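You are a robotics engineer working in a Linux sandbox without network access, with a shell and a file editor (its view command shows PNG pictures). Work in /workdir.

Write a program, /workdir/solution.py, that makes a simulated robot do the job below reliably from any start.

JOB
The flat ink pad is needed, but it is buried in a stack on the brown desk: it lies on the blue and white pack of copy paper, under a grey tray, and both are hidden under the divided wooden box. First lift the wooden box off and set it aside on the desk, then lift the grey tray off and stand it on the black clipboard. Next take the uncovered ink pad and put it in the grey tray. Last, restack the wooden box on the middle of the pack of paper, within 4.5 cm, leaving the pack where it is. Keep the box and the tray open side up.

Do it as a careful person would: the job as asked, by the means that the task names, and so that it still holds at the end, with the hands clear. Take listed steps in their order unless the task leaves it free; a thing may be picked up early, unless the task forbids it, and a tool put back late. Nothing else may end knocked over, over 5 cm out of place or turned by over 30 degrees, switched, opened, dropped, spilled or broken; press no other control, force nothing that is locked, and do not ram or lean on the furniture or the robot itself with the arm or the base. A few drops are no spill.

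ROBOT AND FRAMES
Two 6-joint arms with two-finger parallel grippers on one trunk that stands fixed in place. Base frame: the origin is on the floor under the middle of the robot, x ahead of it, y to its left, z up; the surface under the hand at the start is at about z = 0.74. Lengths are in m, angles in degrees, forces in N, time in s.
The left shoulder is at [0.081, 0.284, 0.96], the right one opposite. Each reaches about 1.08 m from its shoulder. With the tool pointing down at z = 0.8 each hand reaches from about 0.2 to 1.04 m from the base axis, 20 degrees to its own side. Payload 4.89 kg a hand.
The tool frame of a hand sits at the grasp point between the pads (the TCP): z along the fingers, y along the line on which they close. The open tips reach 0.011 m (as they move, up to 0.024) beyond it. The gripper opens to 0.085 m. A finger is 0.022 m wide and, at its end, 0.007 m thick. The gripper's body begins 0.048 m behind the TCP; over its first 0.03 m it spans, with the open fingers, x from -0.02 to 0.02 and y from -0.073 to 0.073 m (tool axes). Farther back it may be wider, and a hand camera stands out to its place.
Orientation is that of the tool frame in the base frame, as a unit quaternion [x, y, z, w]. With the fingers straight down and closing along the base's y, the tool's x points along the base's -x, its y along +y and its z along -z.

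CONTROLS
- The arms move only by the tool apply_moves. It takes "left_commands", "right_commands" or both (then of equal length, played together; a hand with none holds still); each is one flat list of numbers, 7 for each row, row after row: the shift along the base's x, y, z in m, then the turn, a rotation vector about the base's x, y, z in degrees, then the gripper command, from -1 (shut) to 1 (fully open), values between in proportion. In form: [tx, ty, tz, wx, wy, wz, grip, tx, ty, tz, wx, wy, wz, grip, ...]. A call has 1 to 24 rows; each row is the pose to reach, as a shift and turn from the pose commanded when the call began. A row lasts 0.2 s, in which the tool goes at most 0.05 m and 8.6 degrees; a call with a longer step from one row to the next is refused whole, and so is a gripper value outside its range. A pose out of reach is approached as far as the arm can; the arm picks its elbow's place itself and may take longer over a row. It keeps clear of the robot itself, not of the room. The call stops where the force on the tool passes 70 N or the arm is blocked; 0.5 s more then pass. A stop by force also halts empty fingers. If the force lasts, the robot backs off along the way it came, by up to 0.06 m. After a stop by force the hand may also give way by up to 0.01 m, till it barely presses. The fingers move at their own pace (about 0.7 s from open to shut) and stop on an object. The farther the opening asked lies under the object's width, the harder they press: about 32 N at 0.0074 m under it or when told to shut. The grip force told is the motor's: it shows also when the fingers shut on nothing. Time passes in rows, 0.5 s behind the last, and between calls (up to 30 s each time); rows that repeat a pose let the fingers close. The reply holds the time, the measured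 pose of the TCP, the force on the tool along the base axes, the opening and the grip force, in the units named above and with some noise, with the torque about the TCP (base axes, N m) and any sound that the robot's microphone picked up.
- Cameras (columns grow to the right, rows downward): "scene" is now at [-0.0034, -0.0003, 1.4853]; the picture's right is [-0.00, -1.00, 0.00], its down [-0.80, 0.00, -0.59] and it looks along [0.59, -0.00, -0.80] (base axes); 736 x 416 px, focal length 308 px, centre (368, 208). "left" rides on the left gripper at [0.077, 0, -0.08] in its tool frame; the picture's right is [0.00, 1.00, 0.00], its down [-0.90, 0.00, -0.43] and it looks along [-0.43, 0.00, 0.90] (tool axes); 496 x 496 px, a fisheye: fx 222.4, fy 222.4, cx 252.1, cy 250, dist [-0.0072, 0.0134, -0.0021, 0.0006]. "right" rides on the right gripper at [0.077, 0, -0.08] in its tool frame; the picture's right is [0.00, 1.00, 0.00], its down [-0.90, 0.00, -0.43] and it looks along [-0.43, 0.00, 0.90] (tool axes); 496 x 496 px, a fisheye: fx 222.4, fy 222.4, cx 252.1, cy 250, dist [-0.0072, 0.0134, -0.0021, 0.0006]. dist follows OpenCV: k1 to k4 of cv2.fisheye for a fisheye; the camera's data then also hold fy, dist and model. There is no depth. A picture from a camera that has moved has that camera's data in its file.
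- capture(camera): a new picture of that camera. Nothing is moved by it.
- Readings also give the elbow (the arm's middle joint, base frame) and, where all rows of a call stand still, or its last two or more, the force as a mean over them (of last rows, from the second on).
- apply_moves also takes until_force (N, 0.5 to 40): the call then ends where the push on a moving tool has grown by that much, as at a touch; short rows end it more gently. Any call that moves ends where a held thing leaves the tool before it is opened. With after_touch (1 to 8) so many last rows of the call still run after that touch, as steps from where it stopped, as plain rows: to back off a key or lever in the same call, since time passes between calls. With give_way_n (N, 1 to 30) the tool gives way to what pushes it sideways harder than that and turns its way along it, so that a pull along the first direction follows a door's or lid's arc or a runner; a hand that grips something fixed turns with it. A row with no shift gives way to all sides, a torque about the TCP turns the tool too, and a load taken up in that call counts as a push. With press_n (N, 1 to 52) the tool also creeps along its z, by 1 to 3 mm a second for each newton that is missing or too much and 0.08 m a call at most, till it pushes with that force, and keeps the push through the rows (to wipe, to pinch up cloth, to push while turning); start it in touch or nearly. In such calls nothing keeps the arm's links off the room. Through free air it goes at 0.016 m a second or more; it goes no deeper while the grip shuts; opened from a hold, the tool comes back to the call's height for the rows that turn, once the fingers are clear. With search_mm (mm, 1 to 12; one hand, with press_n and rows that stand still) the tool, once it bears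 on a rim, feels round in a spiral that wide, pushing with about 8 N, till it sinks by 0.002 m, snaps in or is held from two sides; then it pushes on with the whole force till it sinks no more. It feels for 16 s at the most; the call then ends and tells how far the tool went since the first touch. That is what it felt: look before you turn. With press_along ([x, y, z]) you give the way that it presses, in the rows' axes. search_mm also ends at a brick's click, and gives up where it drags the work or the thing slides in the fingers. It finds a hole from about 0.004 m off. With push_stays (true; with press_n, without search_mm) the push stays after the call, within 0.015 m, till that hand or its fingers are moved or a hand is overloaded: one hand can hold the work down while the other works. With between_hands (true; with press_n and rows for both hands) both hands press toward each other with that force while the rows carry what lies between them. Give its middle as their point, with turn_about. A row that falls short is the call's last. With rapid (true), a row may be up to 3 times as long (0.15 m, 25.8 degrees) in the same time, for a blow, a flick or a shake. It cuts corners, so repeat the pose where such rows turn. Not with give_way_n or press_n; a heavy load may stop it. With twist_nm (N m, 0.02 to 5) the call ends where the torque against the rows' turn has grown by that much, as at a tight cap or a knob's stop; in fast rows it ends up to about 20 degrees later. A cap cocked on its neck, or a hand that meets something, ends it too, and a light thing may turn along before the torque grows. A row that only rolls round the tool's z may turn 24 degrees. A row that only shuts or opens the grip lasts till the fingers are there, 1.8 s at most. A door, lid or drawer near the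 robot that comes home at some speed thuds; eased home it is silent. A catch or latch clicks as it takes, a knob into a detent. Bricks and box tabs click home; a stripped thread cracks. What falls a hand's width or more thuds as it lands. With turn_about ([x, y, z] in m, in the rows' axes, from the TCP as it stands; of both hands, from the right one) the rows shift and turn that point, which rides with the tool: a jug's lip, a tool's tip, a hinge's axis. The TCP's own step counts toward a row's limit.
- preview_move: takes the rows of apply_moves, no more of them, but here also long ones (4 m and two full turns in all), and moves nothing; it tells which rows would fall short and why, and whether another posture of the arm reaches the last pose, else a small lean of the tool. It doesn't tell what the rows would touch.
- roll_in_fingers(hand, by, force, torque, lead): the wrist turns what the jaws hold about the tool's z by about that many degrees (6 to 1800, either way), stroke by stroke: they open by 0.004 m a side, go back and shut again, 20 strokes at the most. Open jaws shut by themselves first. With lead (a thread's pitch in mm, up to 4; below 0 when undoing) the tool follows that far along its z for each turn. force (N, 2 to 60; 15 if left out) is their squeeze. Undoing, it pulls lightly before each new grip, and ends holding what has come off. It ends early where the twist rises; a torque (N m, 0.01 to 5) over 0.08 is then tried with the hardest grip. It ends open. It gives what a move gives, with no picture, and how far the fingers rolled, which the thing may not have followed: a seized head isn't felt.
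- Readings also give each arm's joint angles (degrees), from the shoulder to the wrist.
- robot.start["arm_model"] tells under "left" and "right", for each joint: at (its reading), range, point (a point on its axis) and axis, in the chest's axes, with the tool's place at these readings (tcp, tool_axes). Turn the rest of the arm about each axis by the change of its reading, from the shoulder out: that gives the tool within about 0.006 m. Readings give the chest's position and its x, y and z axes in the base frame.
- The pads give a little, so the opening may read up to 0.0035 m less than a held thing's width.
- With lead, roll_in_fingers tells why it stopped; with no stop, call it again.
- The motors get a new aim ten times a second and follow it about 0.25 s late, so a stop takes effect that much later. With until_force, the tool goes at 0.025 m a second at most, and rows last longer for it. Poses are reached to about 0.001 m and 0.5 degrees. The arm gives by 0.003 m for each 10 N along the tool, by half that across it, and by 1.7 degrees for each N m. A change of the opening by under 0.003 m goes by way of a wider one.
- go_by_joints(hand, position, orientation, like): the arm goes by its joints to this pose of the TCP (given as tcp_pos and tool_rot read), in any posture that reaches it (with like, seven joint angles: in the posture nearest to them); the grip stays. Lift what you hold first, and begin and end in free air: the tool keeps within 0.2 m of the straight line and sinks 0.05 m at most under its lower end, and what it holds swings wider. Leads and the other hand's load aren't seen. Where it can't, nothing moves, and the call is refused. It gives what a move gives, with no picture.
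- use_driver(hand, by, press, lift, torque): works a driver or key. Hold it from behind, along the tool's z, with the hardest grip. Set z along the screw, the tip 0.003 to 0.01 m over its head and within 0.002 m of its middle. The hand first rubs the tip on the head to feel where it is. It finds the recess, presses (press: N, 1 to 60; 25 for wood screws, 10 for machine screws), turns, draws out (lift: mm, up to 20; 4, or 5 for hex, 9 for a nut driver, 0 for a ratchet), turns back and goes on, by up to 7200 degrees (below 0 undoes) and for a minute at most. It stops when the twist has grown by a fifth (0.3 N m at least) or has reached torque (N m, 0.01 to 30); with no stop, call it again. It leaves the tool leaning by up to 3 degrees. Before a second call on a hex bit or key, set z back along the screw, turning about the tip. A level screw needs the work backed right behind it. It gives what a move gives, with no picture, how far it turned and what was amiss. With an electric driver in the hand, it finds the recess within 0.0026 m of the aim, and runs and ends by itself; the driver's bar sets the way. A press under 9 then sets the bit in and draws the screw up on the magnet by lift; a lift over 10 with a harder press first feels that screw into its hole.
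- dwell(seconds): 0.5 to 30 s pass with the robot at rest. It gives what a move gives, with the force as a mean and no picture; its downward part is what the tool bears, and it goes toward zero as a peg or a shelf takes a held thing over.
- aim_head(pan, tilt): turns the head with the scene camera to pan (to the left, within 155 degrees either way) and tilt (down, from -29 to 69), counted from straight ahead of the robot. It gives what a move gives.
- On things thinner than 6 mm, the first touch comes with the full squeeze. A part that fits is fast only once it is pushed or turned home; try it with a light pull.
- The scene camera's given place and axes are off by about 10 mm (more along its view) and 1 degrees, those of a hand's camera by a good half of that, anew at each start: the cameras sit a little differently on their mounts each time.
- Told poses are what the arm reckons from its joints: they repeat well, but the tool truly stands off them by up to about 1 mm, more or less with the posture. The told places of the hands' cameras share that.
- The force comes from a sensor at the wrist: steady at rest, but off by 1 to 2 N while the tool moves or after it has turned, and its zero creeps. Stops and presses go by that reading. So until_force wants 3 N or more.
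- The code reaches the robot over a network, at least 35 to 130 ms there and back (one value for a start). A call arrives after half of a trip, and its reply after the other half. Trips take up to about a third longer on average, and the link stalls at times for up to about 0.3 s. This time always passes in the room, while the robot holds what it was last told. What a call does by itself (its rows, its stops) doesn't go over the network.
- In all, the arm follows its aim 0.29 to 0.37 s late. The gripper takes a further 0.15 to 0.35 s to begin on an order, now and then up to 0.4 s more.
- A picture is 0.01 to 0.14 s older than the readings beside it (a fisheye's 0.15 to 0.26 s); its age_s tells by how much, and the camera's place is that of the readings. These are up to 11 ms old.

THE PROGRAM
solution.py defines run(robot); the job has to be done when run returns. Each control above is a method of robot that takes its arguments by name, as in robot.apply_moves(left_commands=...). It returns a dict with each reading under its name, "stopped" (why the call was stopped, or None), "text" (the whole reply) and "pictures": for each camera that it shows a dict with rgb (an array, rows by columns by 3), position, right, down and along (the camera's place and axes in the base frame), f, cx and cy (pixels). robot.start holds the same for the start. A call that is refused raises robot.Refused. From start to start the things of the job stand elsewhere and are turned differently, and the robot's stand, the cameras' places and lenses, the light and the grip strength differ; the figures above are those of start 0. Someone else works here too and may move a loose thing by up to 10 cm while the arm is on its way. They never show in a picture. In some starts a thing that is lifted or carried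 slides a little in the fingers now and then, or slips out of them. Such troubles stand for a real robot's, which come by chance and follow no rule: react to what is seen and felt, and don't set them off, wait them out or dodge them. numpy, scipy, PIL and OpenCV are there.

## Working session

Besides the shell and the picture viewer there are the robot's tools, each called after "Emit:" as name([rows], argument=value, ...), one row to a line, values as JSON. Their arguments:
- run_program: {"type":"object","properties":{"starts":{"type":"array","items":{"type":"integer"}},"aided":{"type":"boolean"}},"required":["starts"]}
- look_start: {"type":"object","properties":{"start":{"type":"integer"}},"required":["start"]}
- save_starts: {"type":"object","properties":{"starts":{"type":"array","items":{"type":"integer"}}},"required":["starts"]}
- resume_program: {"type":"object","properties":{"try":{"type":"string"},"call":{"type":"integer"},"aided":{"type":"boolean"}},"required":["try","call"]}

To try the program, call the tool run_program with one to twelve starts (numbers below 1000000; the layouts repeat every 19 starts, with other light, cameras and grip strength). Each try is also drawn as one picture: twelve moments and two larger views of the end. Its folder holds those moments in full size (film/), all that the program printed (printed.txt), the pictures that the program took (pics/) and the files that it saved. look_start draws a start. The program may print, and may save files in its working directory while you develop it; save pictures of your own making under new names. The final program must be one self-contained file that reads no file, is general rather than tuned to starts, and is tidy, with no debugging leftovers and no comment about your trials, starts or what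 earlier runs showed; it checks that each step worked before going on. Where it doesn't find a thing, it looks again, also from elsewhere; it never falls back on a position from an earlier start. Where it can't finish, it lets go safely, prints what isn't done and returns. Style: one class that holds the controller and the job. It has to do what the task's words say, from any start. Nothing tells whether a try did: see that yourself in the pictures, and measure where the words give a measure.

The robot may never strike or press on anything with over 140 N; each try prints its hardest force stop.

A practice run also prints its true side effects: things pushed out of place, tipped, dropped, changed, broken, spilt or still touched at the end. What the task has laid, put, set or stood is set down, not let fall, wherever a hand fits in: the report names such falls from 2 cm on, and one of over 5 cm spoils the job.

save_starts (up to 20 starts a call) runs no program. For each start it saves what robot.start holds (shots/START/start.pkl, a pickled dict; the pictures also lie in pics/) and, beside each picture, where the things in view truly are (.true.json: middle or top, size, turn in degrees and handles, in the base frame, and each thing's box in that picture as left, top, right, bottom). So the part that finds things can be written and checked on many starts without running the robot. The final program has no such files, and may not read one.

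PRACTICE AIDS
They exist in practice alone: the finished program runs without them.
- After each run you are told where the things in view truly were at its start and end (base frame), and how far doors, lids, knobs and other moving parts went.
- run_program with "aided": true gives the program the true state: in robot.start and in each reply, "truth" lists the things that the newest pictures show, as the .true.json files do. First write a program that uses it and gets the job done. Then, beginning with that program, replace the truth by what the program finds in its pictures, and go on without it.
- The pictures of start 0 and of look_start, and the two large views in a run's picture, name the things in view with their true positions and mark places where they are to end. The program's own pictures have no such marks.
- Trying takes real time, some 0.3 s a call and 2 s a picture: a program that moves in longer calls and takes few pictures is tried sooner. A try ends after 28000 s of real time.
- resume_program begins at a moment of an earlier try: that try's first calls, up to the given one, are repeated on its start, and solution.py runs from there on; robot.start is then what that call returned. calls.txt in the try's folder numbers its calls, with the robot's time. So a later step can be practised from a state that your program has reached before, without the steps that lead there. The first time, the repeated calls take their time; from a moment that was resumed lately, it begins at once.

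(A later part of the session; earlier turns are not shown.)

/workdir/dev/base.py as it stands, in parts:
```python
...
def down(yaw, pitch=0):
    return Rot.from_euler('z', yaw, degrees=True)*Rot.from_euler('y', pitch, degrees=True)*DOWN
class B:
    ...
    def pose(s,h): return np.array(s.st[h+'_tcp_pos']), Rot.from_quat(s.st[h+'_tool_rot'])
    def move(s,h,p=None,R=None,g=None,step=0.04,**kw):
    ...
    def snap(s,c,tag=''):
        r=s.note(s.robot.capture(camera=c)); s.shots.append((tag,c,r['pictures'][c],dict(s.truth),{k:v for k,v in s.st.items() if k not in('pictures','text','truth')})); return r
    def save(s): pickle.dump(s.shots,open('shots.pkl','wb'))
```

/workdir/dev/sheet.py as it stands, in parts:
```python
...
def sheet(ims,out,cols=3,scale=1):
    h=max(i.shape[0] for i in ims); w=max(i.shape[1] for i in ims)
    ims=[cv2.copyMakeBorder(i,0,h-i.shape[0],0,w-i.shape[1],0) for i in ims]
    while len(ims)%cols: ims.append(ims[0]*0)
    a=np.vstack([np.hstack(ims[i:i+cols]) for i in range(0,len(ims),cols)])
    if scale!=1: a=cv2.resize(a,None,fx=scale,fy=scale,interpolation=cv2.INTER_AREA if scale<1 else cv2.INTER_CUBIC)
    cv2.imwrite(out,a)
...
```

View /workdir/v/t.png

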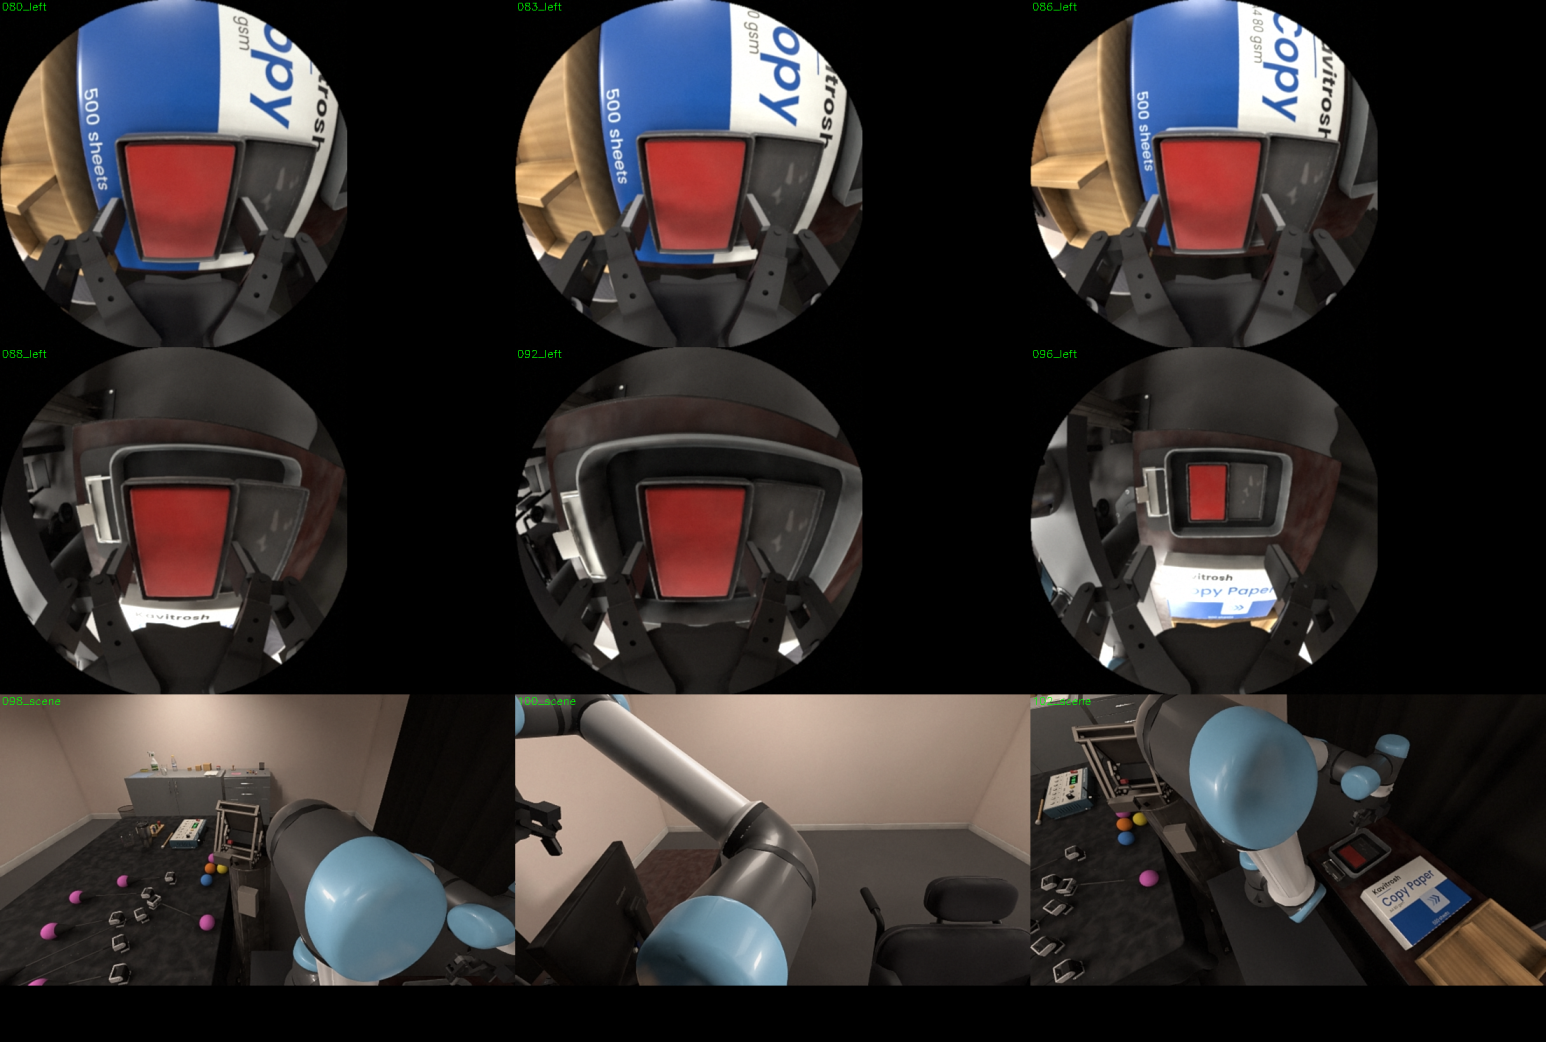

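```bash
cd /workdir; sed -n '1,/#####/p' runs/009_start0/printed.txt | cut -c1-200 | head -22
```

```text
left t 36.0 pos [0.5496, 0.2004, 0.9507] err [ 0.0004 -0.0004 -0.0007] F [0.1, -0.4, 0.2] M [0.08, -0.03, -0.05] w 0.0424 0.0 None []
{'name': 'ball tray', 'centre': [0.55, 0.132, 0.825], 'size': [0.16, 0.22, 0.035], 'yaw': 0.0, 'tilt': 6, 'foot_top_z': [0.797, 0.854]}
left t 37.4 pos [0.4706, 0.1418, 0.9182] err [ 0.0004 -0.0004  0.0008] F [0.0, -0.6, 0.2] M [0.1, 0.0, -0.03] w 0.0424 0.1 None []
left t 41.2 pos [0.4711, 0.1331, 0.8394] err [-0.0001  0.0003  0.    ] F [-0.2, 0.4, 0.1] M [-0.07, -0.01, 0.04] w 0.0424 0.1 None []
left t 43.0 pos [0.4711, 0.1332, 0.8395] err [ 0.     -0.0001 -0.0001] F [-0.6, 0.5, 0.3] M [-0.05, -0.04, 0.07] w 0.0029 27.4 None []
left t 44.7 pos [0.4715, 0.1331, 0.8797] err [-0.0004  0.0001 -0.0002] F [-0.5, 1.0, -0.4] M [-0.17, -0.08, -0.01] w 0.0 26.0 None []
left t 45.5 pos [0.4714, 0.1329, 0.8798] err [0.011  0.1751 0.0002] F [0.2, 0.7, -0.7] M [-0.11, 0.04, -0.01] w 0.0 26.2 stopped in row 2 (left hand): the held thing left the tool; the commanded pose 
left t 47.0 pos [0.5498, 0.2006, 0.9503] err [ 0.0002 -0.0006 -0.0003] F [-0.2, 0.5, -0.3] M [-0.1, -0.04, 0.01] w 0.0424 0.0 None []
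{'name': 'ball tray', 'centre': [0.546, 0.131, 0.825], 'size': [0.16, 0.22, 0.035], 'yaw': -1.0, 'tilt': 6, 'foot_top_z': [0.797, 0.854]}
left t 48.4 pos [0.4668, 0.1414, 0.918] err [0.0002 0.0004 0.0009] F [-0.1, 0.5, 0.0] M [-0.08, -0.02, 0.01] w 0.0424 0.0 None []
left t 52.2 pos [0.467, 0.1338, 0.8396] err [ 0.      0.     -0.0003] F [-0.7, -0.7, -0.1] M [0.09, -0.09, 0.04] w 0.0424 0.1 None []
left t 54.4 pos [0.4669, 0.1338, 0.8397] err [ 0.0001  0.     -0.0001] F [-0.5, -0.2, 0.2] M [0.06, -0.03, 0.01] w 0.0029 27.2 None []
left t 56.1 pos [0.4672, 0.1337, 0.8794] err [-0.0003  0.0001  0.0003] F [-0.3, -0.4, -1.5] M [0.03, 0.07, -0.01] w 0.0029 27.5 None []
left t 59.2 pos [0.4825, 0.3082, 0.8805] err [-0.0001 -0.0002 -0.0005] F [-2.0, -5.4, -2.8] M [0.66, -0.25, -0.09] w 0.0029 26.9 None []
left t 60.9 pos [0.4821, 0.3083, 0.7959] err [ 0.0003 -0.0003  0.0001] F [-1.2, -5.3, -2.7] M [0.65, -0.08, -0.08] w 0.0029 27.2 None []
left t 63.3 pos [0.4832, 0.308, 0.7759] err [-0.0008 -0.     -0.0149] F [-0.1, 0.0, 0.1] M [-0.09, -0.17, 0.0] w 0.0029 27.3 stopped in row 9 (left hand): the force on the tool changed by as much as w
left t 64.6 pos [0.4832, 0.308, 0.7759] err [0. 0. 0.] F [-0.4, 0.5, 0.6] M [-0.09, -0.05, -0.02] w 0.03 0.1 None []
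left t 66.3 pos [0.4815, 0.3079, 0.9442] err [ 0.0009  0.0001 -0.0002] F [-0.4, 0.5, 0.2] M [-0.06, -0.07, -0.04] w 0.03 0.0 None []
left t 67.8 pos [0.5506, 0.1997, 0.9493] err [-0.0006  0.0003  0.0007] F [0.2, 0.7, -0.2] M [-0.1, 0.01, -0.02] w 0.0428 0.0 None []
{'name': 'ball tray', 'centre': [0.476, 0.386, 0.761], 'size': [0.16, 0.22, 0.035], 'yaw': 94.0, 'tilt': 0, 'foot_top_z': [0.744, 0.779]}
#####
```

```bash
cd /workdir; cat dev/base.py > solution.py; cat >> solution.py <<'EOF'
def wrap(a,p=360): return (a+p/2)%p-p/2
def Z(a): return Rot.from_euler('z',a,degrees=True)
def run(robot):
    b=B(robot); L='left'; rng=np.random.default_rng()
    try: job(b,L,rng)
    finally: b.save(); print('\n'*1500)
def job(b,L,rng):
    def view(c,h,yaw,pitch=0,tag='',g=1):
        R=down(yaw,pitch); cam=np.array([c[0],c[1],h]); b.move(L,cam-R.apply([0.077,0,-0.08]),R,g=g); b.snap(L,tag)
    def C(n): return np.array(b.truth[n]['centre'])
    def up(z): p=b.pose(L)[0]; p[2]=z; return b.move(L,p,step=0.015)
    def held(): return b.st['left_grip_width']>0.001
    p=b.pose('right')[0]; p[2]=1.3; b.move('right',p); b.move('right',[0.55,-0.42,1.3])
    c=C('divided box'); s=1 if abs(b.truth['divided box']['yaw'])<90 else -1
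    up(1.12)
    view(c+[0,0.25,0],1.2,0,tag='survey'); view(c-[0,0.25,0],1.2,0,tag='survey')
    view(c,1.22,-70,tag='cal'); view(c,1.22,70,tag='cal'); view(c+[0.04,0,0],1.16,0,20,tag='cal'); view(c,1.12,0,tag='cal')
    cb=C('clipboard'); view(cb,1.08,0,tag='clip')
    ream=C('ream of paper'); spot=ream+s*np.array([0.02,-0.237,0])
    for k in range(3):
        c=C('divided box'); T=Z(b.truth['divided box']['yaw'])*Rot.from_euler('x',-b.truth['divided box']['tilt']*.95,degrees=True)*Z(0 if s>0 else 180); n=T.apply([0,0,1])
        b.move(L,c+n*0.12,T*down(0),g=0.2); b.snap(L,'boxhover')
        b.move(L,c+n*0.02,step=0.02); b.move(L,g=-1); up(0.95); b.snap(L,'boxheld')
        if held(): b.move(L,[spot[0],spot[1],0.95],down(-90*s)); b.snap(L,'boxheld')
        if held(): break
        print('SLIP box'); b.move(L,g=0.2); up(1.05); view(c,1.15,0,tag='boxslip'); view(C('divided box'),1.15,0,tag='boxslip')
        if b.truth['divided box']['tilt']>7: return
    up(0.825); b.move(L,b.pose(L)[0]-[0,0,0.03],step=0.003,until_force=8); b.move(L,g=0.2); up(0.95)
    view(spot,1.08,-90*s,tag='boxdown'); view(C('ball tray'),1.15,0,tag='tray')
    cb=C('clipboard'); cy=b.truth['clipboard']['yaw']
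    view(cb,1.0,wrap(cy+90,180),tag='clip'); view(cb+rng.normal(0,.04,3),1.05,wrap(cy,180),tag='clip')
    for k in range(3):
        view(C('ball tray'),1.03,0,tag='tray')
        t=b.truth['ball tray']; c=np.array(t['centre']); cb=C('clipboard'); cy=b.truth['clipboard']['yaw']
        T=Z(t['yaw'])*Rot.from_euler('x',-t['tilt']*.95,degrees=True); n=T.apply([0,0,1])
        goal=cb+Z(cy).apply([-0.04,0,0]); opts=[]
        for side in(1,-1):
          for ty in(90,-90):
            for gy in(cy+90,cy-90):
                e=goal+Z(gy).apply([side*0.079,0,0]); y0=wrap(t['yaw']+ty); y1=y0+wrap(gy-t['yaw'])
                opts.append((-np.linalg.norm((e-ream)[:2])+0.0002*abs(y1)+(abs(y1)>125),side,ty,e,y1))
        _,side,ty,e,y1=min(opts,key=lambda o:o[0])
        g=c+T.apply([side*0.079,0,0.0145])
        b.move(L,g+n*0.08,T*down(ty),g=0); b.snap(L,'trayhover')
        b.move(L,g,step=0.015); b.move(L,g=-1); up(0.88); b.snap(L,'trayheld')
        if held(): b.move(L,[e[0],e[1],0.88],down(y1)); b.snap(L,'trayheld')
        if held(): break
        print('SLIP tray'); up(1.0); view(c,1.15,0,tag='trayslip'); view(C('ball tray'),1.05,0,tag='trayslip')
        if b.truth['ball tray']['tilt']>7: return
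    up(0.79); b.move(L,b.pose(L)[0]-[0,0,0.03],step=0.003,until_force=5); b.move(L,g=-0.4); up(0.9)
    view(goal,1.0,wrap(cy+90,180),tag='traydown')
    view(ream,1.08,0,tag='pad')
    for k in range(3):
        view(C('ink pad'),0.95,0,tag='pad')
        t=b.truth['ink pad']; c=np.array(t['centre']); g=c+Z(t['yaw']).apply([0,-0.036,0]); y0=wrap(t['yaw'],180)
        b.move(L,g+[0,0,0.05],down(y0)); b.snap(L,'padhover')
        b.move(L,g+[0,0,0.025]); b.move(L,g,step=0.003,until_force=4); up(b.pose(L)[0][2]+0.009); b.move(L,g=-1); up(0.86); b.snap(L,'padheld')
        y1=wrap(b.truth['ball tray']['yaw'],180); e=C('ball tray')+Z(t['yaw']+y1-y0).apply([0,-0.036,0])
        if held(): b.move(L,[e[0],e[1],0.86],down(y1)); b.snap(L,'padheld')
        if held(): break
        print('SLIP pad'); up(1.0); view(c,1.15,0,tag='padslip'); view(C('ink pad'),1.0,0,tag='padslip')
        if b.truth['ink pad']['tilt']>3: return
    up(0.79); b.move(L,b.pose(L)[0]-[0,0,0.03],step=0.003,until_force=4); b.move(L,g=1); up(0.9)
    view(C('ball tray'),1.0,y1,tag='paddown'); view(ream,1.08,-90*s,tag='ream'); view(C('divided box'),1.08,-90*s,tag='boxdown')
    c=C('divided box'); b.move(L,c+[0,0,0.12],down(wrap(b.truth['divided box']['yaw']+90*s,180)-90*s),g=0.2)
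    b.move(L,c+[0,0,0.02],step=0.02); b.move(L,g=-1); up(0.885); ream=C('ream of paper')
    if held(): b.move(L,[ream[0],ream[1],0.885])
    if held(): b.move(L,b.pose(L)[0]-[0,0,0.04],step=0.003,until_force=8)
    else: print('SLIP box2')
    b.move(L,g=0.2); up(1.0); view(ream,1.15,-90*s,tag='end'); view(ream,1.2,0,tag='end'); b.snap('scene','end')
EOF
cp solution.py dev/gather.py
```

```text
(no output)
```

Emit:
run_program(starts=[5,7,2,11,17,12], aided=true)

```text
start 5: the program ran to its end; ended at 144 s after 90 calls; force stops 0; side effects: none; picture: runs/010_start5/film.png
truly, at the start (base frame, m): divided box middle [0.595, 0.313, 0.892], turned -180.0 degrees; brown desk middle [0.63, 0.865, 0.37], turned 90.0 degrees; clipboard middle [0.58, 0.042, 0.746], turned -20.0 degrees; ream of paper middle [0.65, 0.32, 0.766], turned 180.0 degrees; computer mouse middle [0.671, 0.728, 0.758], turned 102.0 degrees; clipboard clip middle [0.675, 0.007, 0.751], turned to -0.0 degrees (shut 0.0, open 30.0); computer power button middle [0.723, 0.835, 0.817], slid to -0.0 (shut 0.0, open 0.003); computer screen middle [0.708, 1.02, 0.964], turned to -0.2 degrees (shut 0.0, open 12.0)
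truly, at the end (base frame, m): divided box middle [0.65, 0.32, 0.841], turned -90.0 degrees; brown desk middle [0.63, 0.865, 0.37], turned 90.0 degrees; ball tray middle [0.543, 0.054, 0.761], turned -110.0 degrees; clipboard middle [0.58, 0.042, 0.746], turned -20.0 degrees; ink pad middle [0.544, 0.054, 0.757], turned -110.0 degrees; ream of paper middle [0.65, 0.32, 0.766], turned 180.0 degrees
truly, parts that move: clipboard clip turns from 0 (shut) to 30 (open) degrees: -0 at the start, -0 to -0 on the way, -0 at the end; computer power button slides from 0 (shut) to 3 (open) mm: -0 at the start, -0 to -0 on the way, -0 at the end; computer screen turns from 0 (shut) to 12 (open) degrees: -0.2 at the start, -0.2 to -0.2 on the way, -0.2 at the end
 M [-0.1, -0.14, -0.01] w 0.0081 21.9 None []
left t 131.3 pos [0.6506, 0.3201, 0.8849] err [-0.0006 -0.0001  0.0001] F [-1.1, 0.9, -7.9] M [-0.17, -0.18, 0.0] w 0.0081 21.8 None []
left t 134.2 pos [0.6503, 0.3203, 0.8615] err [ 0.0003 -0.0002 -0.0166] F [0.3, 0.3, -4.0] M [0.1, 0.0, -0.02] w 0.0081 22.1 stopped in row 11 (left hand): the force on the tool changed by as much as was asked; the commanded pose now lies on the row's line, as far along as the tool got []
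left t 135.8 pos [0.6501, 0.3201, 0.8615] err [0.0002 0.0002 0.    ] F [0.8, 0.3, 0.3] M [-0.04, 0.11, 0.0] w 0.0512 0.1 None []
left t 138.7 pos [0.6501, 0.3202, 1.0003] err [ 0.     -0.0001 -0.0003] F [0.9, 0.6, -0.4] M [-0.1, 0.12, -0.02] w 0.0516 0.0 None []
left t 140.2 pos [0.6502, 0.397, 1.0699] err [-0.0002  0.      0.0001] F [0.2, -0.5, -0.5] M [0.08, 0.01, -0.01] w 0.0852 0.1 None []
left t 143.6 pos [0.7269, 0.32, 1.1203] err [ 0.0001  0.     -0.0003] F [4.7, -0.7, 2.9] M [0.14, 0.79, 0.1] w 0.0852 0.1 None []

start 7: the program ran to its end; ended at 136 s after 90 calls; force stops 0; side effects: none; picture: runs/010_start7/film.png
truly, at the start (base frame, m): divided box middle [0.595, 0.313, 0.892], turned -180.0 degrees; brown desk middle [0.63, 0.865, 0.37], turned 90.0 degrees; clipboard middle [0.692, 0.042, 0.746], turned 174.0 degrees; ream of paper middle [0.65, 0.32, 0.766], turned 180.0 degrees; clipboard clip middle [0.592, 0.054, 0.751], turned to -0.0 degrees (shut 0.0, open 30.0)
truly, at the end (base frame, m): divided box middle [0.65, 0.32, 0.841], turned -90.0 degrees; brown desk middle [0.63, 0.865, 0.37], turned 90.0 degrees; ball tray middle [0.732, 0.037, 0.761], turned -96.0 degrees; clipboard middle [0.692, 0.042, 0.746], turned 174.0 degrees; ink pad middle [0.732, 0.037, 0.757], turned -96.0 degrees; ream of paper middle [0.65, 0.32, 0.766], turned 180.0 degrees
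truly, parts that move: clipboard clip turns from 0 (shut) to 30 (open) degrees: -0 at the start, -0 to -0 on the way, -0 at the end; computer power button slides from 0 (shut) to 3 (open) mm: -0 at the start, -0 to -0 on the way, -0 at the end; computer screen turns from 0 (shut) to 12 (open) degrees: -0.2 at the start, -0.2 to -0.2 on the way, -0.2 at the end
 [0.15, 0.11, -0.03] w 0.0079 38.8 None []
left t 123.3 pos [0.6493, 0.3203, 0.8853] err [ 0.0007 -0.0003 -0.0003] F [0.8, -0.9, -6.4] M [0.14, 0.12, 0.0] w 0.0079 39.2 None []
left t 126.0 pos [0.6495, 0.3204, 0.8642] err [-0.0002 -0.0001 -0.0189] F [0.1, 0.2, -5.3] M [-0.02, -0.02, 0.0] w 0.0079 39.5 stopped in row 10 (left hand): the force on the tool changed by as much as was asked; the commanded pose now lies on the row's line, as far along as the tool got []
left t 128.3 pos [0.6501, 0.3201, 0.8638] err [-0.0006  0.0003  0.0004] F [-0.3, 0.7, 0.3] M [-0.1, -0.05, 0.0] w 0.0517 0.1 None []
left t 131.1 pos [0.6495, 0.3197, 1.0005] err [ 0.0006  0.0004 -0.0005] F [0.0, 0.6, 0.1] M [-0.09, 0.0, -0.03] w 0.0517 0.0 None []
left t 132.4 pos [0.6503, 0.398, 1.0702] err [-0.0003 -0.001  -0.0002] F [0.2, 0.2, -0.1] M [-0.02, 0.01, -0.02] w 0.0851 0.0 None []
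left t 135.6 pos [0.727, 0.319, 1.1191] err [0.     0.001  0.0009] F [-3.4, 8.3, 0.8] M [-1.18, -0.48, 0.06] w 0.0851 0.1 None []

start 2: the program ran to its end; ended at 149 s after 107 calls; force stops 0; side effects: none; picture: runs/010_start2/film.png
truly, at the start (base frame, m): divided box middle [0.555, 0.137, 0.892], turned 0.0 degrees; brown desk middle [0.52, -0.415, 0.37], turned -90.0 degrees; ball tray middle [0.55, 0.132, 0.825], turned 0.0 degrees; clipboard middle [0.451, 0.347, 0.746], turned 0.0 degrees; ream of paper middle [0.5, 0.13, 0.766], turned 0.0 degrees; clipboard clip middle [0.552, 0.347, 0.751], turned to -0.0 degrees (shut 0.0, open 30.0); computer mouse middle [0.479, -0.278, 0.758], turned -78.0 degrees; computer power button middle [0.427, -0.385, 0.817], slid to -0.0 (shut 0.0, open 0.003); mouse cord middle [0.358, -0.41, 0.751]
truly, at the end (base frame, m): divided box middle [0.5, 0.129, 0.841], turned -90.0 degrees; brown desk middle [0.52, -0.415, 0.37], turned -90.0 degrees; ball tray middle [0.41, 0.348, 0.761], turned 90.0 degrees; clipboard middle [0.451, 0.347, 0.746], turned 0.0 degrees; ink pad middle [0.411, 0.348, 0.757], turned -91.0 degrees; ream of paper middle [0.5, 0.13, 0.766], turned 0.0 degrees; computer screen middle [0.442, -0.57, 0.964], turned to -0.2 degrees (shut 0.0, open 12.0); clipboard clip middle [0.552, 0.347, 0.751], turned to -0.0 degrees (shut 0.0, open 30.0)
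truly, parts that move: clipboard clip turns from 0 (shut) to 30 (open) degrees: -0 at the start, -0 to -0 on the way, -0 at the end; computer power button slides from 0 (shut) to 3 (open) mm: -0 at the start, -0 to -0 on the way, -0 at the end; computer screen turns from 0 (shut) to 12 (open) degrees: -0.2 at the start, -0.2 to -0.2 on the way, -0.2 at the end
05, -0.09, -0.02] w 0.0081 27.4 None []
left t 137.8 pos [0.4995, 0.1305, 0.8854] err [ 0.0005 -0.0005 -0.0004] F [-0.7, -0.3, -6.5] M [0.05, -0.1, -0.01] w 0.0081 28.4 None []
left t 140.7 pos [0.5, 0.1302, 0.8608] err [-0.0005  0.0003 -0.0154] F [0.6, -0.3, -5.2] M [0.01, 0.07, -0.03] w 0.0081 28.2 stopped in row 11 (left hand): the force on the tool changed by as much as was asked; the commanded pose now lies on the row's line, as far along as the tool got []
left t 142.1 pos [0.4998, 0.1297, 0.861] err [ 0.0002  0.0005 -0.0002] F [0.4, -0.2, 0.3] M [0.04, 0.06, 0.0] w 0.0513 0.1 None []
left t 144.8 pos [0.4996, 0.1299, 0.9994] err [ 0.0002 -0.0002  0.0006] F [0.0, 0.0, -0.1] M [0.0, 0.01, -0.01] w 0.0513 0.1 None []
left t 146.1 pos [0.5, 0.0526, 1.0701] err [ 0.      0.0004 -0.0001] F [0.5, -0.1, 0.1] M [0.01, 0.07, -0.01] w 0.0852 0.0 None []
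left t 149.3 pos [0.5768, 0.1302, 1.1205] err [ 0.0002 -0.0002 -0.0005] F [-2.0, 1.8, -4.1] M [-0.27, -0.36, -0.11] w 0.0852 0.1 None []

start 11: the program ran to its end; ended at 137 s after 90 calls; force stops 0; side effects: none; picture: runs/010_start11/film.png
truly, at the start (base frame, m): divided box middle [0.555, 0.137, 0.892], turned 0.0 degrees; brown desk middle [0.52, -0.415, 0.37], turned -90.0 degrees; ball tray middle [0.55, 0.132, 0.825], turned 0.0 degrees; clipboard middle [0.39, 0.418, 0.746], turned 167.0 degrees; ream of paper middle [0.5, 0.13, 0.766], turned 0.0 degrees; computer mouse middle [0.479, -0.278, 0.758], turned -78.0 degrees; computer power button middle [0.427, -0.385, 0.817], slid to -0.0 (shut 0.0, open 0.003); clipboard clip middle [0.291, 0.44, 0.751], turned to -0.0 degrees (shut 0.0, open 30.0); computer screen middle [0.442, -0.57, 0.964], turned to -0.2 degrees (shut 0.0, open 12.0); mouse cord middle [0.358, -0.41, 0.751]
truly, at the end (base frame, m): divided box middle [0.501, 0.13, 0.841], turned -90.0 degrees; brown desk middle [0.52, -0.415, 0.37], turned -90.0 degrees; ball tray middle [0.431, 0.41, 0.761], turned 77.0 degrees; clipboard middle [0.39, 0.418, 0.746], turned 167.0 degrees; ink pad middle [0.431, 0.41, 0.757], turned 77.0 degrees; ream of paper middle [0.5, 0.13, 0.766], turned 0.0 degrees; computer screen middle [0.442, -0.57, 0.964], turned to -0.2 degrees (shut 0.0, open 12.0)
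truly, parts that move: computer power button slides from 0 (shut) to 3 (open) mm: -0 at the start, -0 to -0 on the way, -0 at the end; clipboard clip turns from 0 (shut) to 30 (open) degrees: -0 at the start, -0 to -0 on the way, -0 at the end; computer screen turns from 0 (shut) to 12 (open) degrees: -0.2 at the start, -0.2 to -0.2 on the way, -0.2 at the end
-0.01, -0.27] w 0.0081 39.2 None []
left t 123.8 pos [0.4996, 0.1299, 0.8847] err [0.0004 0.0001 0.0003] F [-1.1, -4.2, -11.2] M [0.46, 0.05, -0.26] w 0.0081 38.5 None []
left t 126.7 pos [0.5004, 0.1296, 0.8611] err [-0.0008  0.0003 -0.0164] F [-0.2, 0.6, -5.8] M [-0.11, -0.1, 0.0] w 0.0081 38.4 stopped in row 11 (left hand): the force on the tool changed by as much as was asked; the commanded pose now lies on the row's line, as far along as the tool got []
left t 128.8 pos [0.4996, 0.1302, 0.8612] err [ 0.0008 -0.0006 -0.0001] F [-0.2, 0.4, -0.5] M [-0.05, -0.02, -0.01] w 0.0508 0.0 None []
left t 131.4 pos [0.5, 0.1296, 0.9996] err [-0.0004  0.0006  0.0004] F [-0.3, 0.6, 0.1] M [-0.08, -0.04, -0.01] w 0.0508 0.0 None []
left t 133.3 pos [0.5002, 0.0535, 1.07] err [-0.0002 -0.0005 -0.    ] F [-0.4, 0.7, 0.0] M [-0.09, -0.05, 0.0] w 0.0848 0.0 None []
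left t 136.4 pos [0.5767, 0.1302, 1.1204] err [ 0.0003 -0.0002 -0.0004] F [0.4, 1.5, 2.1] M [-0.14, -0.05, 0.12] w 0.0848 0.0 None []

start 17: the program ran to its end; ended at 134 s after 90 calls; force stops 0; side effects: none; picture: runs/010_start17/film.png
truly, at the start (base frame, m): divided box middle [0.555, 0.087, 0.892], turned 0.0 degrees; brown desk middle [0.52, -0.465, 0.37], turned -90.0 degrees; ball tray middle [0.55, 0.082, 0.825], turned 0.0 degrees; clipboard middle [0.451, 0.353, 0.746], turned 89.0 degrees; ream of paper middle [0.5, 0.08, 0.766], turned 0.0 degrees; computer mouse middle [0.479, -0.328, 0.758], turned -78.0 degrees; computer power button middle [0.427, -0.435, 0.817], slid to -0.0 (shut 0.0, open 0.003); clipboard clip middle [0.452, 0.454, 0.751], turned to -0.0 degrees (shut 0.0, open 30.0)
truly, at the end (base frame, m): divided box middle [0.5, 0.08, 0.841], turned -90.0 degrees; brown desk middle [0.52, -0.465, 0.37], turned -90.0 degrees; ball tray middle [0.449, 0.313, 0.761], turned 179.0 degrees; clipboard middle [0.451, 0.353, 0.746], turned 89.0 degrees; ink pad middle [0.449, 0.313, 0.757], turned -1.0 degrees; ream of paper middle [0.5, 0.08, 0.766], turned 0.0 degrees; computer screen middle [0.442, -0.62, 0.964], turned to -0.2 degrees (shut 0.0, open 12.0)
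truly, parts that move: computer power button slides from 0 (shut) to 3 (open) mm: -0 at the start, -0 to -0 on the way, -0 at the end; clipboard clip turns from 0 (shut) to 30 (open) degrees: -0 at the start, -0 to -0 on the way, -0 at the end; computer screen turns from 0 (shut) to 12 (open) degrees: -0.2 at the start, -0.2 to -0.2 on the way, -0.2 at the end
-7.2] M [-0.35, 0.5, 0.03] w 0.008 30.0 None []
left t 122.0 pos [0.5006, 0.08, 0.8853] err [-0.0006  0.     -0.0003] F [2.8, 2.5, -7.1] M [-0.33, 0.44, 0.05] w 0.008 29.5 None []
left t 124.9 pos [0.5003, 0.0796, 0.8605] err [ 0.0003  0.0004 -0.0152] F [0.3, 0.2, -4.6] M [0.06, 0.01, 0.0] w 0.008 30.1 stopped in row 12 (left hand): the force on the tool changed by as much as was asked; the commanded pose now lies on the row's line, as far along as the tool got []
left t 126.4 pos [0.5006, 0.0795, 0.8608] err [-0.0003  0.0001 -0.0003] F [-0.4, 0.0, 0.4] M [0.0, -0.08, 0.01] w 0.0517 0.1 None []
left t 129.2 pos [0.4997, 0.08, 1.0001] err [ 0.0009 -0.0005 -0.0001] F [-0.2, 0.3, -0.2] M [-0.04, -0.03, -0.01] w 0.0517 0.1 None []
left t 130.5 pos [0.4999, 0.0027, 1.0698] err [0.0001 0.0003 0.0002] F [0.3, 0.7, 0.0] M [-0.11, 0.05, 0.0] w 0.0852 0.0 None []
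left t 133.7 pos [0.5775, 0.0805, 1.12] err [-0.0005 -0.0005 -0.    ] F [-3.4, -2.3, 0.4] M [0.3, -0.55, -0.07] w 0.0852 0.1 None []

start 12: the program ran to its end; ended at 167 s after 122 calls; force stops 0; side effects: none; picture: runs/010_start12/film.png
truly, at the start (base frame, m): divided box middle [0.555, 0.137, 0.892], turned 0.0 degrees; brown desk middle [0.52, -0.415, 0.37], turned -90.0 degrees; ball tray middle [0.55, 0.132, 0.825], turned 0.0 degrees; clipboard middle [0.585, 0.396, 0.746], turned -144.0 degrees; ream of paper middle [0.5, 0.13, 0.766], turned 0.0 degrees; clipboard clip middle [0.502, 0.337, 0.751], turned to -0.0 degrees (shut 0.0, open 30.0); computer mouse middle [0.479, -0.278, 0.758], turned -78.0 degrees; computer power button middle [0.427, -0.385, 0.817], slid to -0.0 (shut 0.0, open 0.003); computer screen middle [0.442, -0.57, 0.964], turned to -0.2 degrees (shut 0.0, open 12.0)
truly, at the end (base frame, m): divided box middle [0.5, 0.13, 0.841], turned -90.0 degrees; brown desk middle [0.52, -0.415, 0.37], turned -90.0 degrees; ball tray middle [0.617, 0.42, 0.761], turned 126.0 degrees; clipboard middle [0.585, 0.396, 0.746], turned -144.0 degrees; ink pad middle [0.618, 0.42, 0.757], turned -54.0 degrees; ream of paper middle [0.5, 0.13, 0.766], turned 0.0 degrees; computer screen middle [0.442, -0.57, 0.964], turned to -0.2 degrees (shut 0.0, open 12.0); clipboard clip middle [0.502, 0.337, 0.751], turned to -0.0 degrees (shut 0.0, open 30.0)
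truly, parts that move: clipboard clip turns from 0 (shut) to 30 (open) degrees: -0 at the start, -0 to -0 on the way, -0 at the end; computer power button slides from 0 (shut) to 3 (open) mm: -0 at the start, -0 to -0 on the way, -0 at the end; computer screen turns from 0 (shut) to 12 (open) degrees: -0.2 at the start, -0.2 to -0.2 on the way, -0.2 at the end
09, 0.03] w 0.0079 30.7 None []
left t 154.8 pos [0.4995, 0.1297, 0.8849] err [0.0005 0.0003 0.0001] F [0.9, 1.9, -6.9] M [-0.26, 0.13, 0.02] w 0.0079 30.5 None []
left t 157.7 pos [0.5001, 0.1299, 0.861] err [-0.0006 -0.0002 -0.0161] F [-0.1, 0.1, -5.1] M [-0.11, 0.02, -0.01] w 0.0079 30.7 stopped in row 11 (left hand): the force on the tool changed by as much as was asked; the commanded pose now lies on the row's line, as far along as the tool got []
left t 159.2 pos [0.4995, 0.1294, 0.8614] err [ 0.0006  0.0005 -0.0004] F [0.1, 0.1, 0.4] M [-0.01, 0.03, -0.01] w 0.0508 0.1 None []
left t 161.9 pos [0.4997, 0.1296, 0.9998] err [-0.0002 -0.0002  0.0002] F [-0.1, -0.2, 0.0] M [0.03, -0.01, -0.02] w 0.0508 0.0 None []
left t 163.3 pos [0.5001, 0.0533, 1.0695] err [-0.0001 -0.0003  0.0005] F [-0.3, 0.4, -0.1] M [-0.06, -0.02, 0.01] w 0.0851 0.1 None []
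left t 166.5 pos [0.5775, 0.1297, 1.1202] err [-0.0005  0.0003 -0.0002] F [-1.6, -5.2, 1.4] M [0.72, -0.26, -0.06] w 0.0851 0.2 None []
```

```bash
cd /workdir; grep -H -E "SLIP|blocked|short" runs/01*/printed.txt | cut -c1-250
```

```text
runs/010_start12/printed.txt:SLIP pad
runs/010_start12/printed.txt:SLIP pad
runs/010_start2/printed.txt:SLIP pad
```

```bash
cd /workdir; for s in 2 12; do grep -B5 "SLIP" runs/010_start$s/printed.txt | cut -c1-175 | sed 's/err \[[^]]*\]//; s/M \[[^]]*\]//'; python3 -c "
import pickle
for tag,c,p,t,st in pickle.load(open('runs/010_start$s/shots.pkl','rb')):
    if tag.startswith('pad'): print(tag,[t['ink pad'][k] for k in('centre','yaw','tilt')],end='; ')
"; echo; done; python3 - <<'EOF'
import pickle,sys,cv2
sys.path.insert(0,'dev'); from sheet import sheet
ims=[]
for s in (7,12):
    for i,(tag,c,p,t,st) in enumerate(pickle.load(open(f'runs/010_start{s}/shots.pkl','rb'))):
        if i in (0,1,2,11,12,14):
            im=p['rgb'][:,:,::-1].copy(); cv2.putText(im,f'{s} {i} {tag}',(2,14),0,.5,(0,255,0),1); ims.append(im[:360])
sheet(ims,'v/t.png',3)
EOF
```

```text
left t 87.2 pos [0.5504, 0.0936, 0.8065]  F [-0.3, 0.2, 1.0]  w 0.0852 0.0 stopped in row 9 (left hand): the force on the too
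left t 88.1 pos [0.5502, 0.0941, 0.8153]  F [-0.3, 0.4, -0.3]  w 0.0852 0.1 None []
left t 89.9 pos [0.5502, 0.0941, 0.8162]  F [-0.4, 0.9, 2.2]  w 0.0723 28.2 None []
left t 91.2 pos [0.5502, 0.0943, 0.8592]  F [-0.3, 0.3, -1.2]  w 0.0723 27.6 None []
left t 94.6 pos [0.3752, 0.3464, 0.8601]  F [1.4, -1.3, 4.1]  w 0.0 23.1 stopped in row 12 (left hand): the held thing left th
SLIP pad
pad [[0.55, 0.13, 0.8], 0.0, 0]; pad [[0.55, 0.13, 0.8], 0.0, 0]; padhover [[0.55, 0.13, 0.8], 0.0, 0]; padheld [[0.55, 0.13, 0.843], 0.0, 0]; padheld [[0.416, 0.346, 0.757], -84.0, 0]; padslip [[0.416, 0.346, 0.757], -84.0, 0]; padslip [[0.416, 0.346, 0.757], -84.0, 0]; pad [[0.416, 0.346, 0.757], -84.0, 0]; padhover [[0.416, 0.346, 0.757], -84.0, 0]; padheld [[0.416, 0.346, 0.843], -84.0, 1]; padheld [[0.41, 0.348, 0.843], -90.0, 1]; paddown [[0.411, 0.348, 0.757], -91.0, 0]; 
left t 88.4 pos [0.5505, 0.0936, 0.807]  F [-0.1, -0.3, 0.7]  w 0.0851 0.0 stopped in row 9 (left hand): the force on the to
left t 89.3 pos [0.55, 0.0938, 0.8154]  F [0.0, -0.1, -1.0]  w 0.0851 0.0 None []
left t 91.2 pos [0.55, 0.0934, 0.8167]  F [-0.4, 0.1, 2.5]  w 0.0724 30.8 None []
left t 92.6 pos [0.5499, 0.0937, 0.8588]  F [-0.2, -0.1, -1.4]  w 0.0724 31.0 None []
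left t 94.8 pos [0.5776, 0.3222, 0.861]  F [-0.3, 1.3, -0.4]  w 0.0 24.2 stopped in row 8 (left hand): the held thing left t
SLIP pad
--
left t 105.2 pos [0.5592, 0.1821, 0.8248]  F [0.1, 0.9, -0.3]  w 0.0847 0.1 None []
left t 107.6 pos [0.5592, 0.1817, 0.8068]  F [-0.3, 0.3, 1.0]  w 0.0851 0.0 stopped in row 9 (left hand): the force on the too
left t 108.6 pos [0.5593, 0.1817, 0.8159]  F [0.1, 0.3, -0.4]  w 0.0847 0.1 None []
left t 110.7 pos [0.5593, 0.1818, 0.8164]  F [0.3, 0.9, 2.5]  w 0.0724 30.0 None []
left t 113.0 pos [0.5591, 0.1819, 0.8594]  F [0.3, 0.2, -0.2]  w 0.0 25.3 stopped in row 3 (left hand): the held thing left 
SLIP pad
pad [[0.55, 0.13, 0.8], 0.0, 0]; pad [[0.55, 0.13, 0.8], 0.0, 0]; padhover [[0.55, 0.13, 0.8], 0.0, 0]; padheld [[0.549, 0.13, 0.842], 0.0, 0]; padheld [[0.57, 0.216, 0.8], -17.0, 0]; padslip [[0.57, 0.216, 0.8], -17.0, 0]; padslip [[0.57, 0.216, 0.8], -17.0, 0]; pad [[0.57, 0.216, 0.8], -17.0, 0]; padhover [[0.57, 0.216, 0.8], -17.0, 0]; padheld [[0.571, 0.214, 0.8], -17.0, 0]; padslip [[0.571, 0.214, 0.8], -17.0, 0]; padslip [[0.571, 0.214, 0.8], -17.0, 0]; pad [[0.571, 0.214, 0.8], -17.0, 0]; padhover [[0.571, 0.214, 0.8], -17.0, 0]; padheld [[0.571, 0.214, 0.843], -17.0, 0]; padheld [[0.617, 0.42, 0.844], -54.0, 0]; paddown [[0.618, 0.42, 0.757], -54.0, 0]; 
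```

View /workdir/v/t.png

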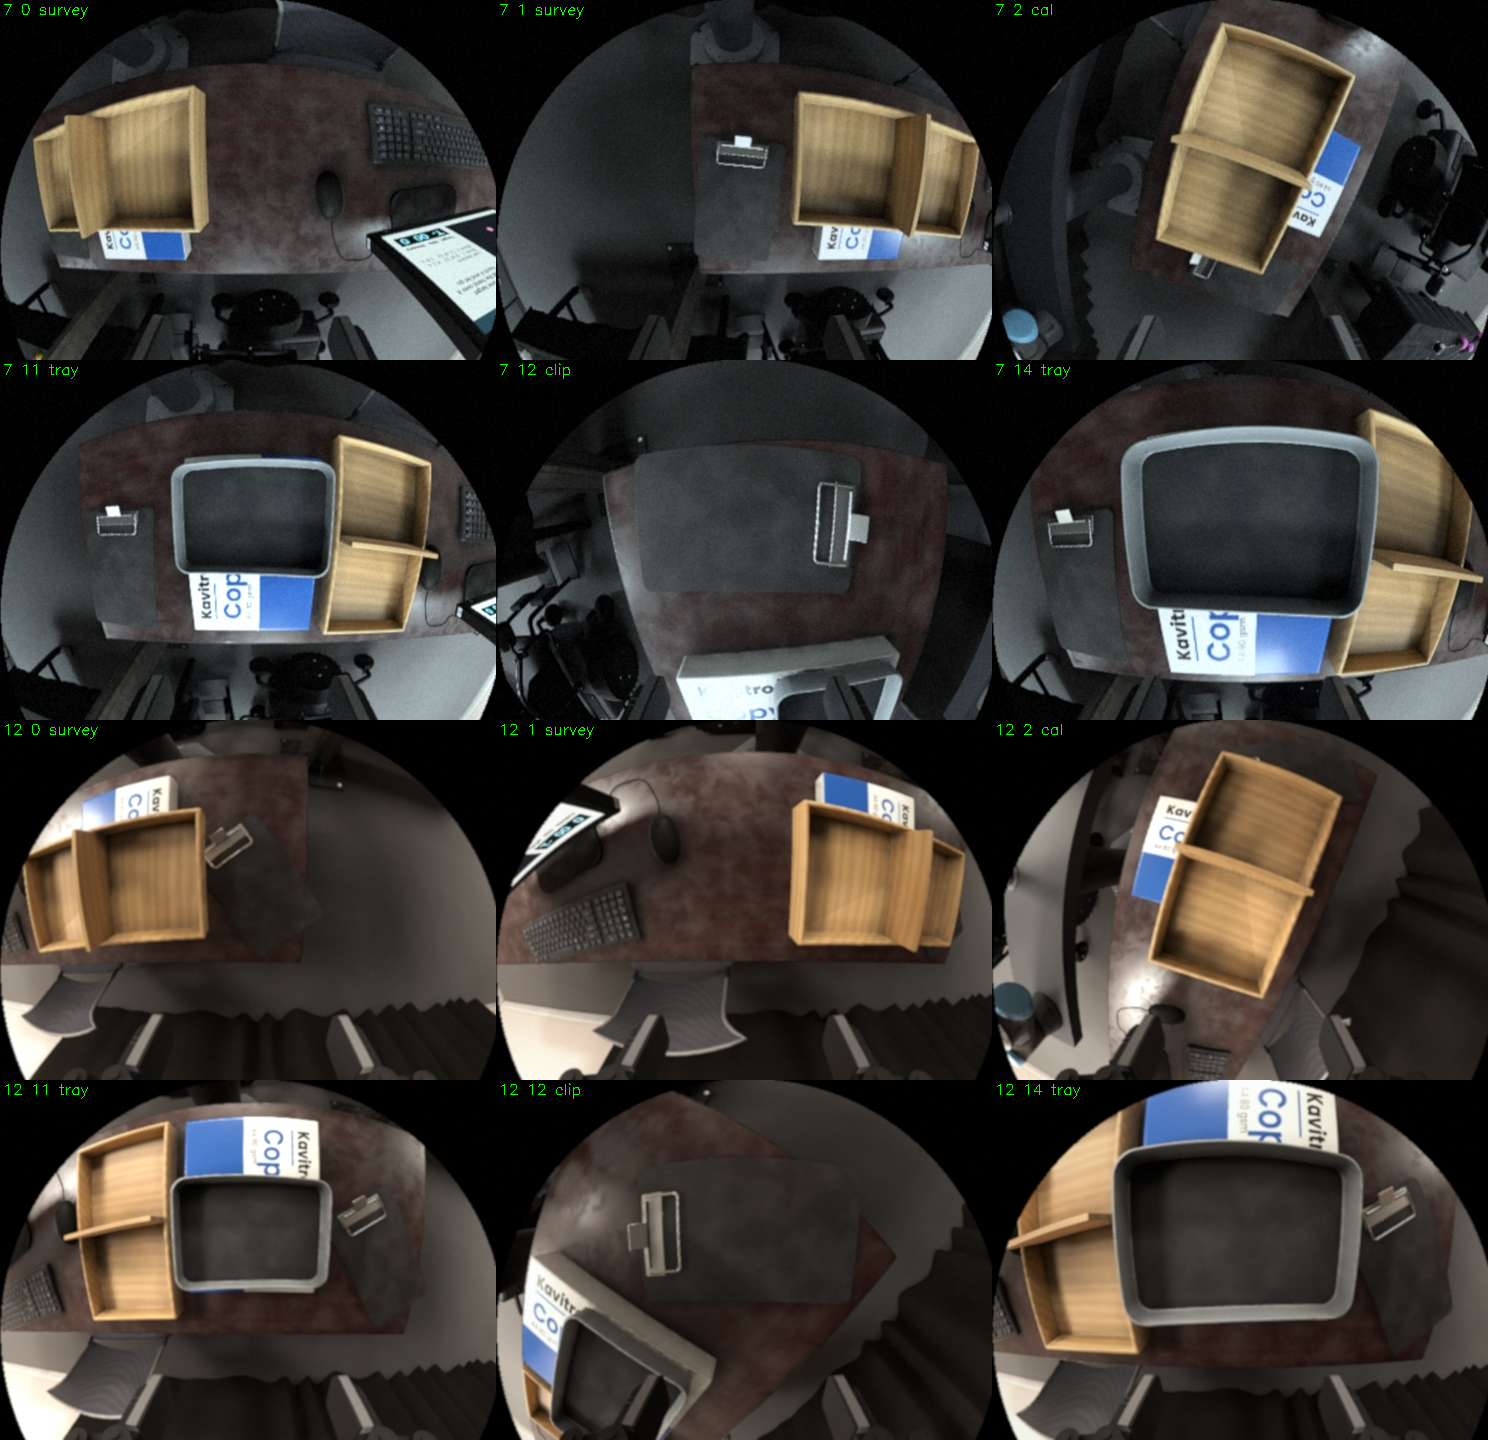

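Emit:
save_starts(starts=[24,25,26,43,44,45,62,63,64,19,20,22,23,27,28,29,32,33,34,37])

```text
shots/24: start.pkl, pics/000_scene.true.json, pics/000_right.true.json, pics/000_left.true.json
shots/25: start.pkl, pics/000_scene.true.json, pics/000_right.true.json, pics/000_left.true.json
shots/26: start.pkl, pics/000_scene.true.json, pics/000_right.true.json, pics/000_left.true.json
shots/43: start.pkl, pics/000_scene.true.json, pics/000_right.true.json, pics/000_left.true.json
shots/44: start.pkl, pics/000_scene.true.json, pics/000_right.true.json, pics/000_left.true.json
shots/45: start.pkl, pics/000_scene.true.json, pics/000_right.true.json, pics/000_left.true.json
shots/62: start.pkl, pics/000_scene.true.json, pics/000_right.true.json, pics/000_left.true.json
shots/63: start.pkl, pics/000_scene.true.json, pics/000_right.true.json, pics/000_left.true.json
shots/64: start.pkl, pics/000_scene.true.json, pics/000_right.true.json, pics/000_left.true.json
shots/19: start.pkl, pics/000_scene.true.json, pics/000_right.true.json, pics/000_left.true.json
shots/20: start.pkl, pics/000_scene.true.json, pics/000_right.true.json, pics/000_left.true.json
shots/22: start.pkl, pics/000_scene.true.json, pics/000_right.true.json, pics/000_left.true.json
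shots/23: start.pkl, pics/000_scene.true.json, pics/000_right.true.json, pics/000_left.true.json
shots/27: start.pkl, pics/000_scene.true.json, pics/000_right.true.json, pics/000_left.true.json
shots/28: start.pkl, pics/000_scene.true.json, pics/000_right.true.json, pics/000_left.true.json
shots/29: start.pkl, pics/000_scene.true.json, pics/000_right.true.json, pics/000_left.true.json
shots/32: start.pkl, pics/000_scene.true.json, pics/000_right.true.json, pics/000_left.true.json
shots/33: start.pkl, pics/000_scene.true.json, pics/000_right.true.json, pics/000_left.true.json
shots/34: start.pkl, pics/000_scene.true.json, pics/000_right.true.json, pics/000_left.true.json
shots/37: start.pkl, pics/000_scene.true.json, pics/000_right.true.json, pics/000_left.true.json
```

```bash
cd /workdir; python3 - <<'EOF'
import pickle,sys,cv2,glob,numpy as np
sys.path.insert(0,'dev'); from sheet import sheet
ims=[]
for s in [24, 25, 26, 43, 44, 45, 62, 63, 64, 19, 20, 22, 23, 27, 28, 29, 32, 33, 34, 37]:
    p=pickle.load(open(f'shots/{s}/start.pkl','rb'))['pictures']['left']
    im=p['rgb'][:,:,::-1].copy(); cv2.putText(im,f'{s}',(2,24),0,1,(0,255,0),2); ims.append(im[:400])
    print(s,p['f'],p['fy'],p['cx'],p['cy'],p['dist'],end=' | ')
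sheet(ims,'v/t.png',5,0.6)
EOF
```

```text
24 222.4 222.4 252.1 250.0 [-0.0072  0.0134 -0.0021  0.0006] | 25 222.4 222.4 252.1 250.0 [-0.0072  0.0134 -0.0021  0.0006] | 26 222.4 222.4 252.1 250.0 [-0.0072  0.0134 -0.0021  0.0006] | 43 222.4 222.4 252.1 250.0 [-0.0072  0.0134 -0.0021  0.0006] | 44 222.4 222.4 252.1 250.0 [-0.0072  0.0134 -0.0021  0.0006] | 45 222.4 222.4 252.1 250.0 [-0.0072  0.0134 -0.0021  0.0006] | 62 222.4 222.4 252.1 250.0 [-0.0072  0.0134 -0.0021  0.0006] | 63 222.4 222.4 252.1 250.0 [-0.0072  0.0134 -0.0021  0.0006] | 64 222.4 222.4 252.1 250.0 [-0.0072  0.0134 -0.0021  0.0006] | 19 222.4 222.4 252.1 250.0 [-0.0072  0.0134 -0.0021  0.0006] | 20 222.4 222.4 252.1 250.0 [-0.0072  0.0134 -0.0021  0.0006] | 22 222.4 222.4 252.1 250.0 [-0.0072  0.0134 -0.0021  0.0006] | 23 222.4 222.4 252.1 250.0 [-0.0072  0.0134 -0.0021  0.0006] | 27 222.4 222.4 252.1 250.0 [-0.0072  0.0134 -0.0021  0.0006] | 28 222.4 222.4 252.1 250.0 [-0.0072  0.0134 -0.0021  0.0006] | 29 222.4 222.4 252.1 250.0 [-0.0072  0.0134 -0.0021  0.0006] | 32 222.4 222.4 252.1 250.0 [-0.0072  0.0134 -0.0021  0.0006] | 33 222.4 222.4 252.1 250.0 [-0.0072  0.0134 -0.0021  0.0006] | 34 222.4 222.4 252.1 250.0 [-0.0072  0.0134 -0.0021  0.0006] | 37 222.4 222.4 252.1 250.0 [-0.0072  0.0134 -0.0021  0.0006] | 
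```

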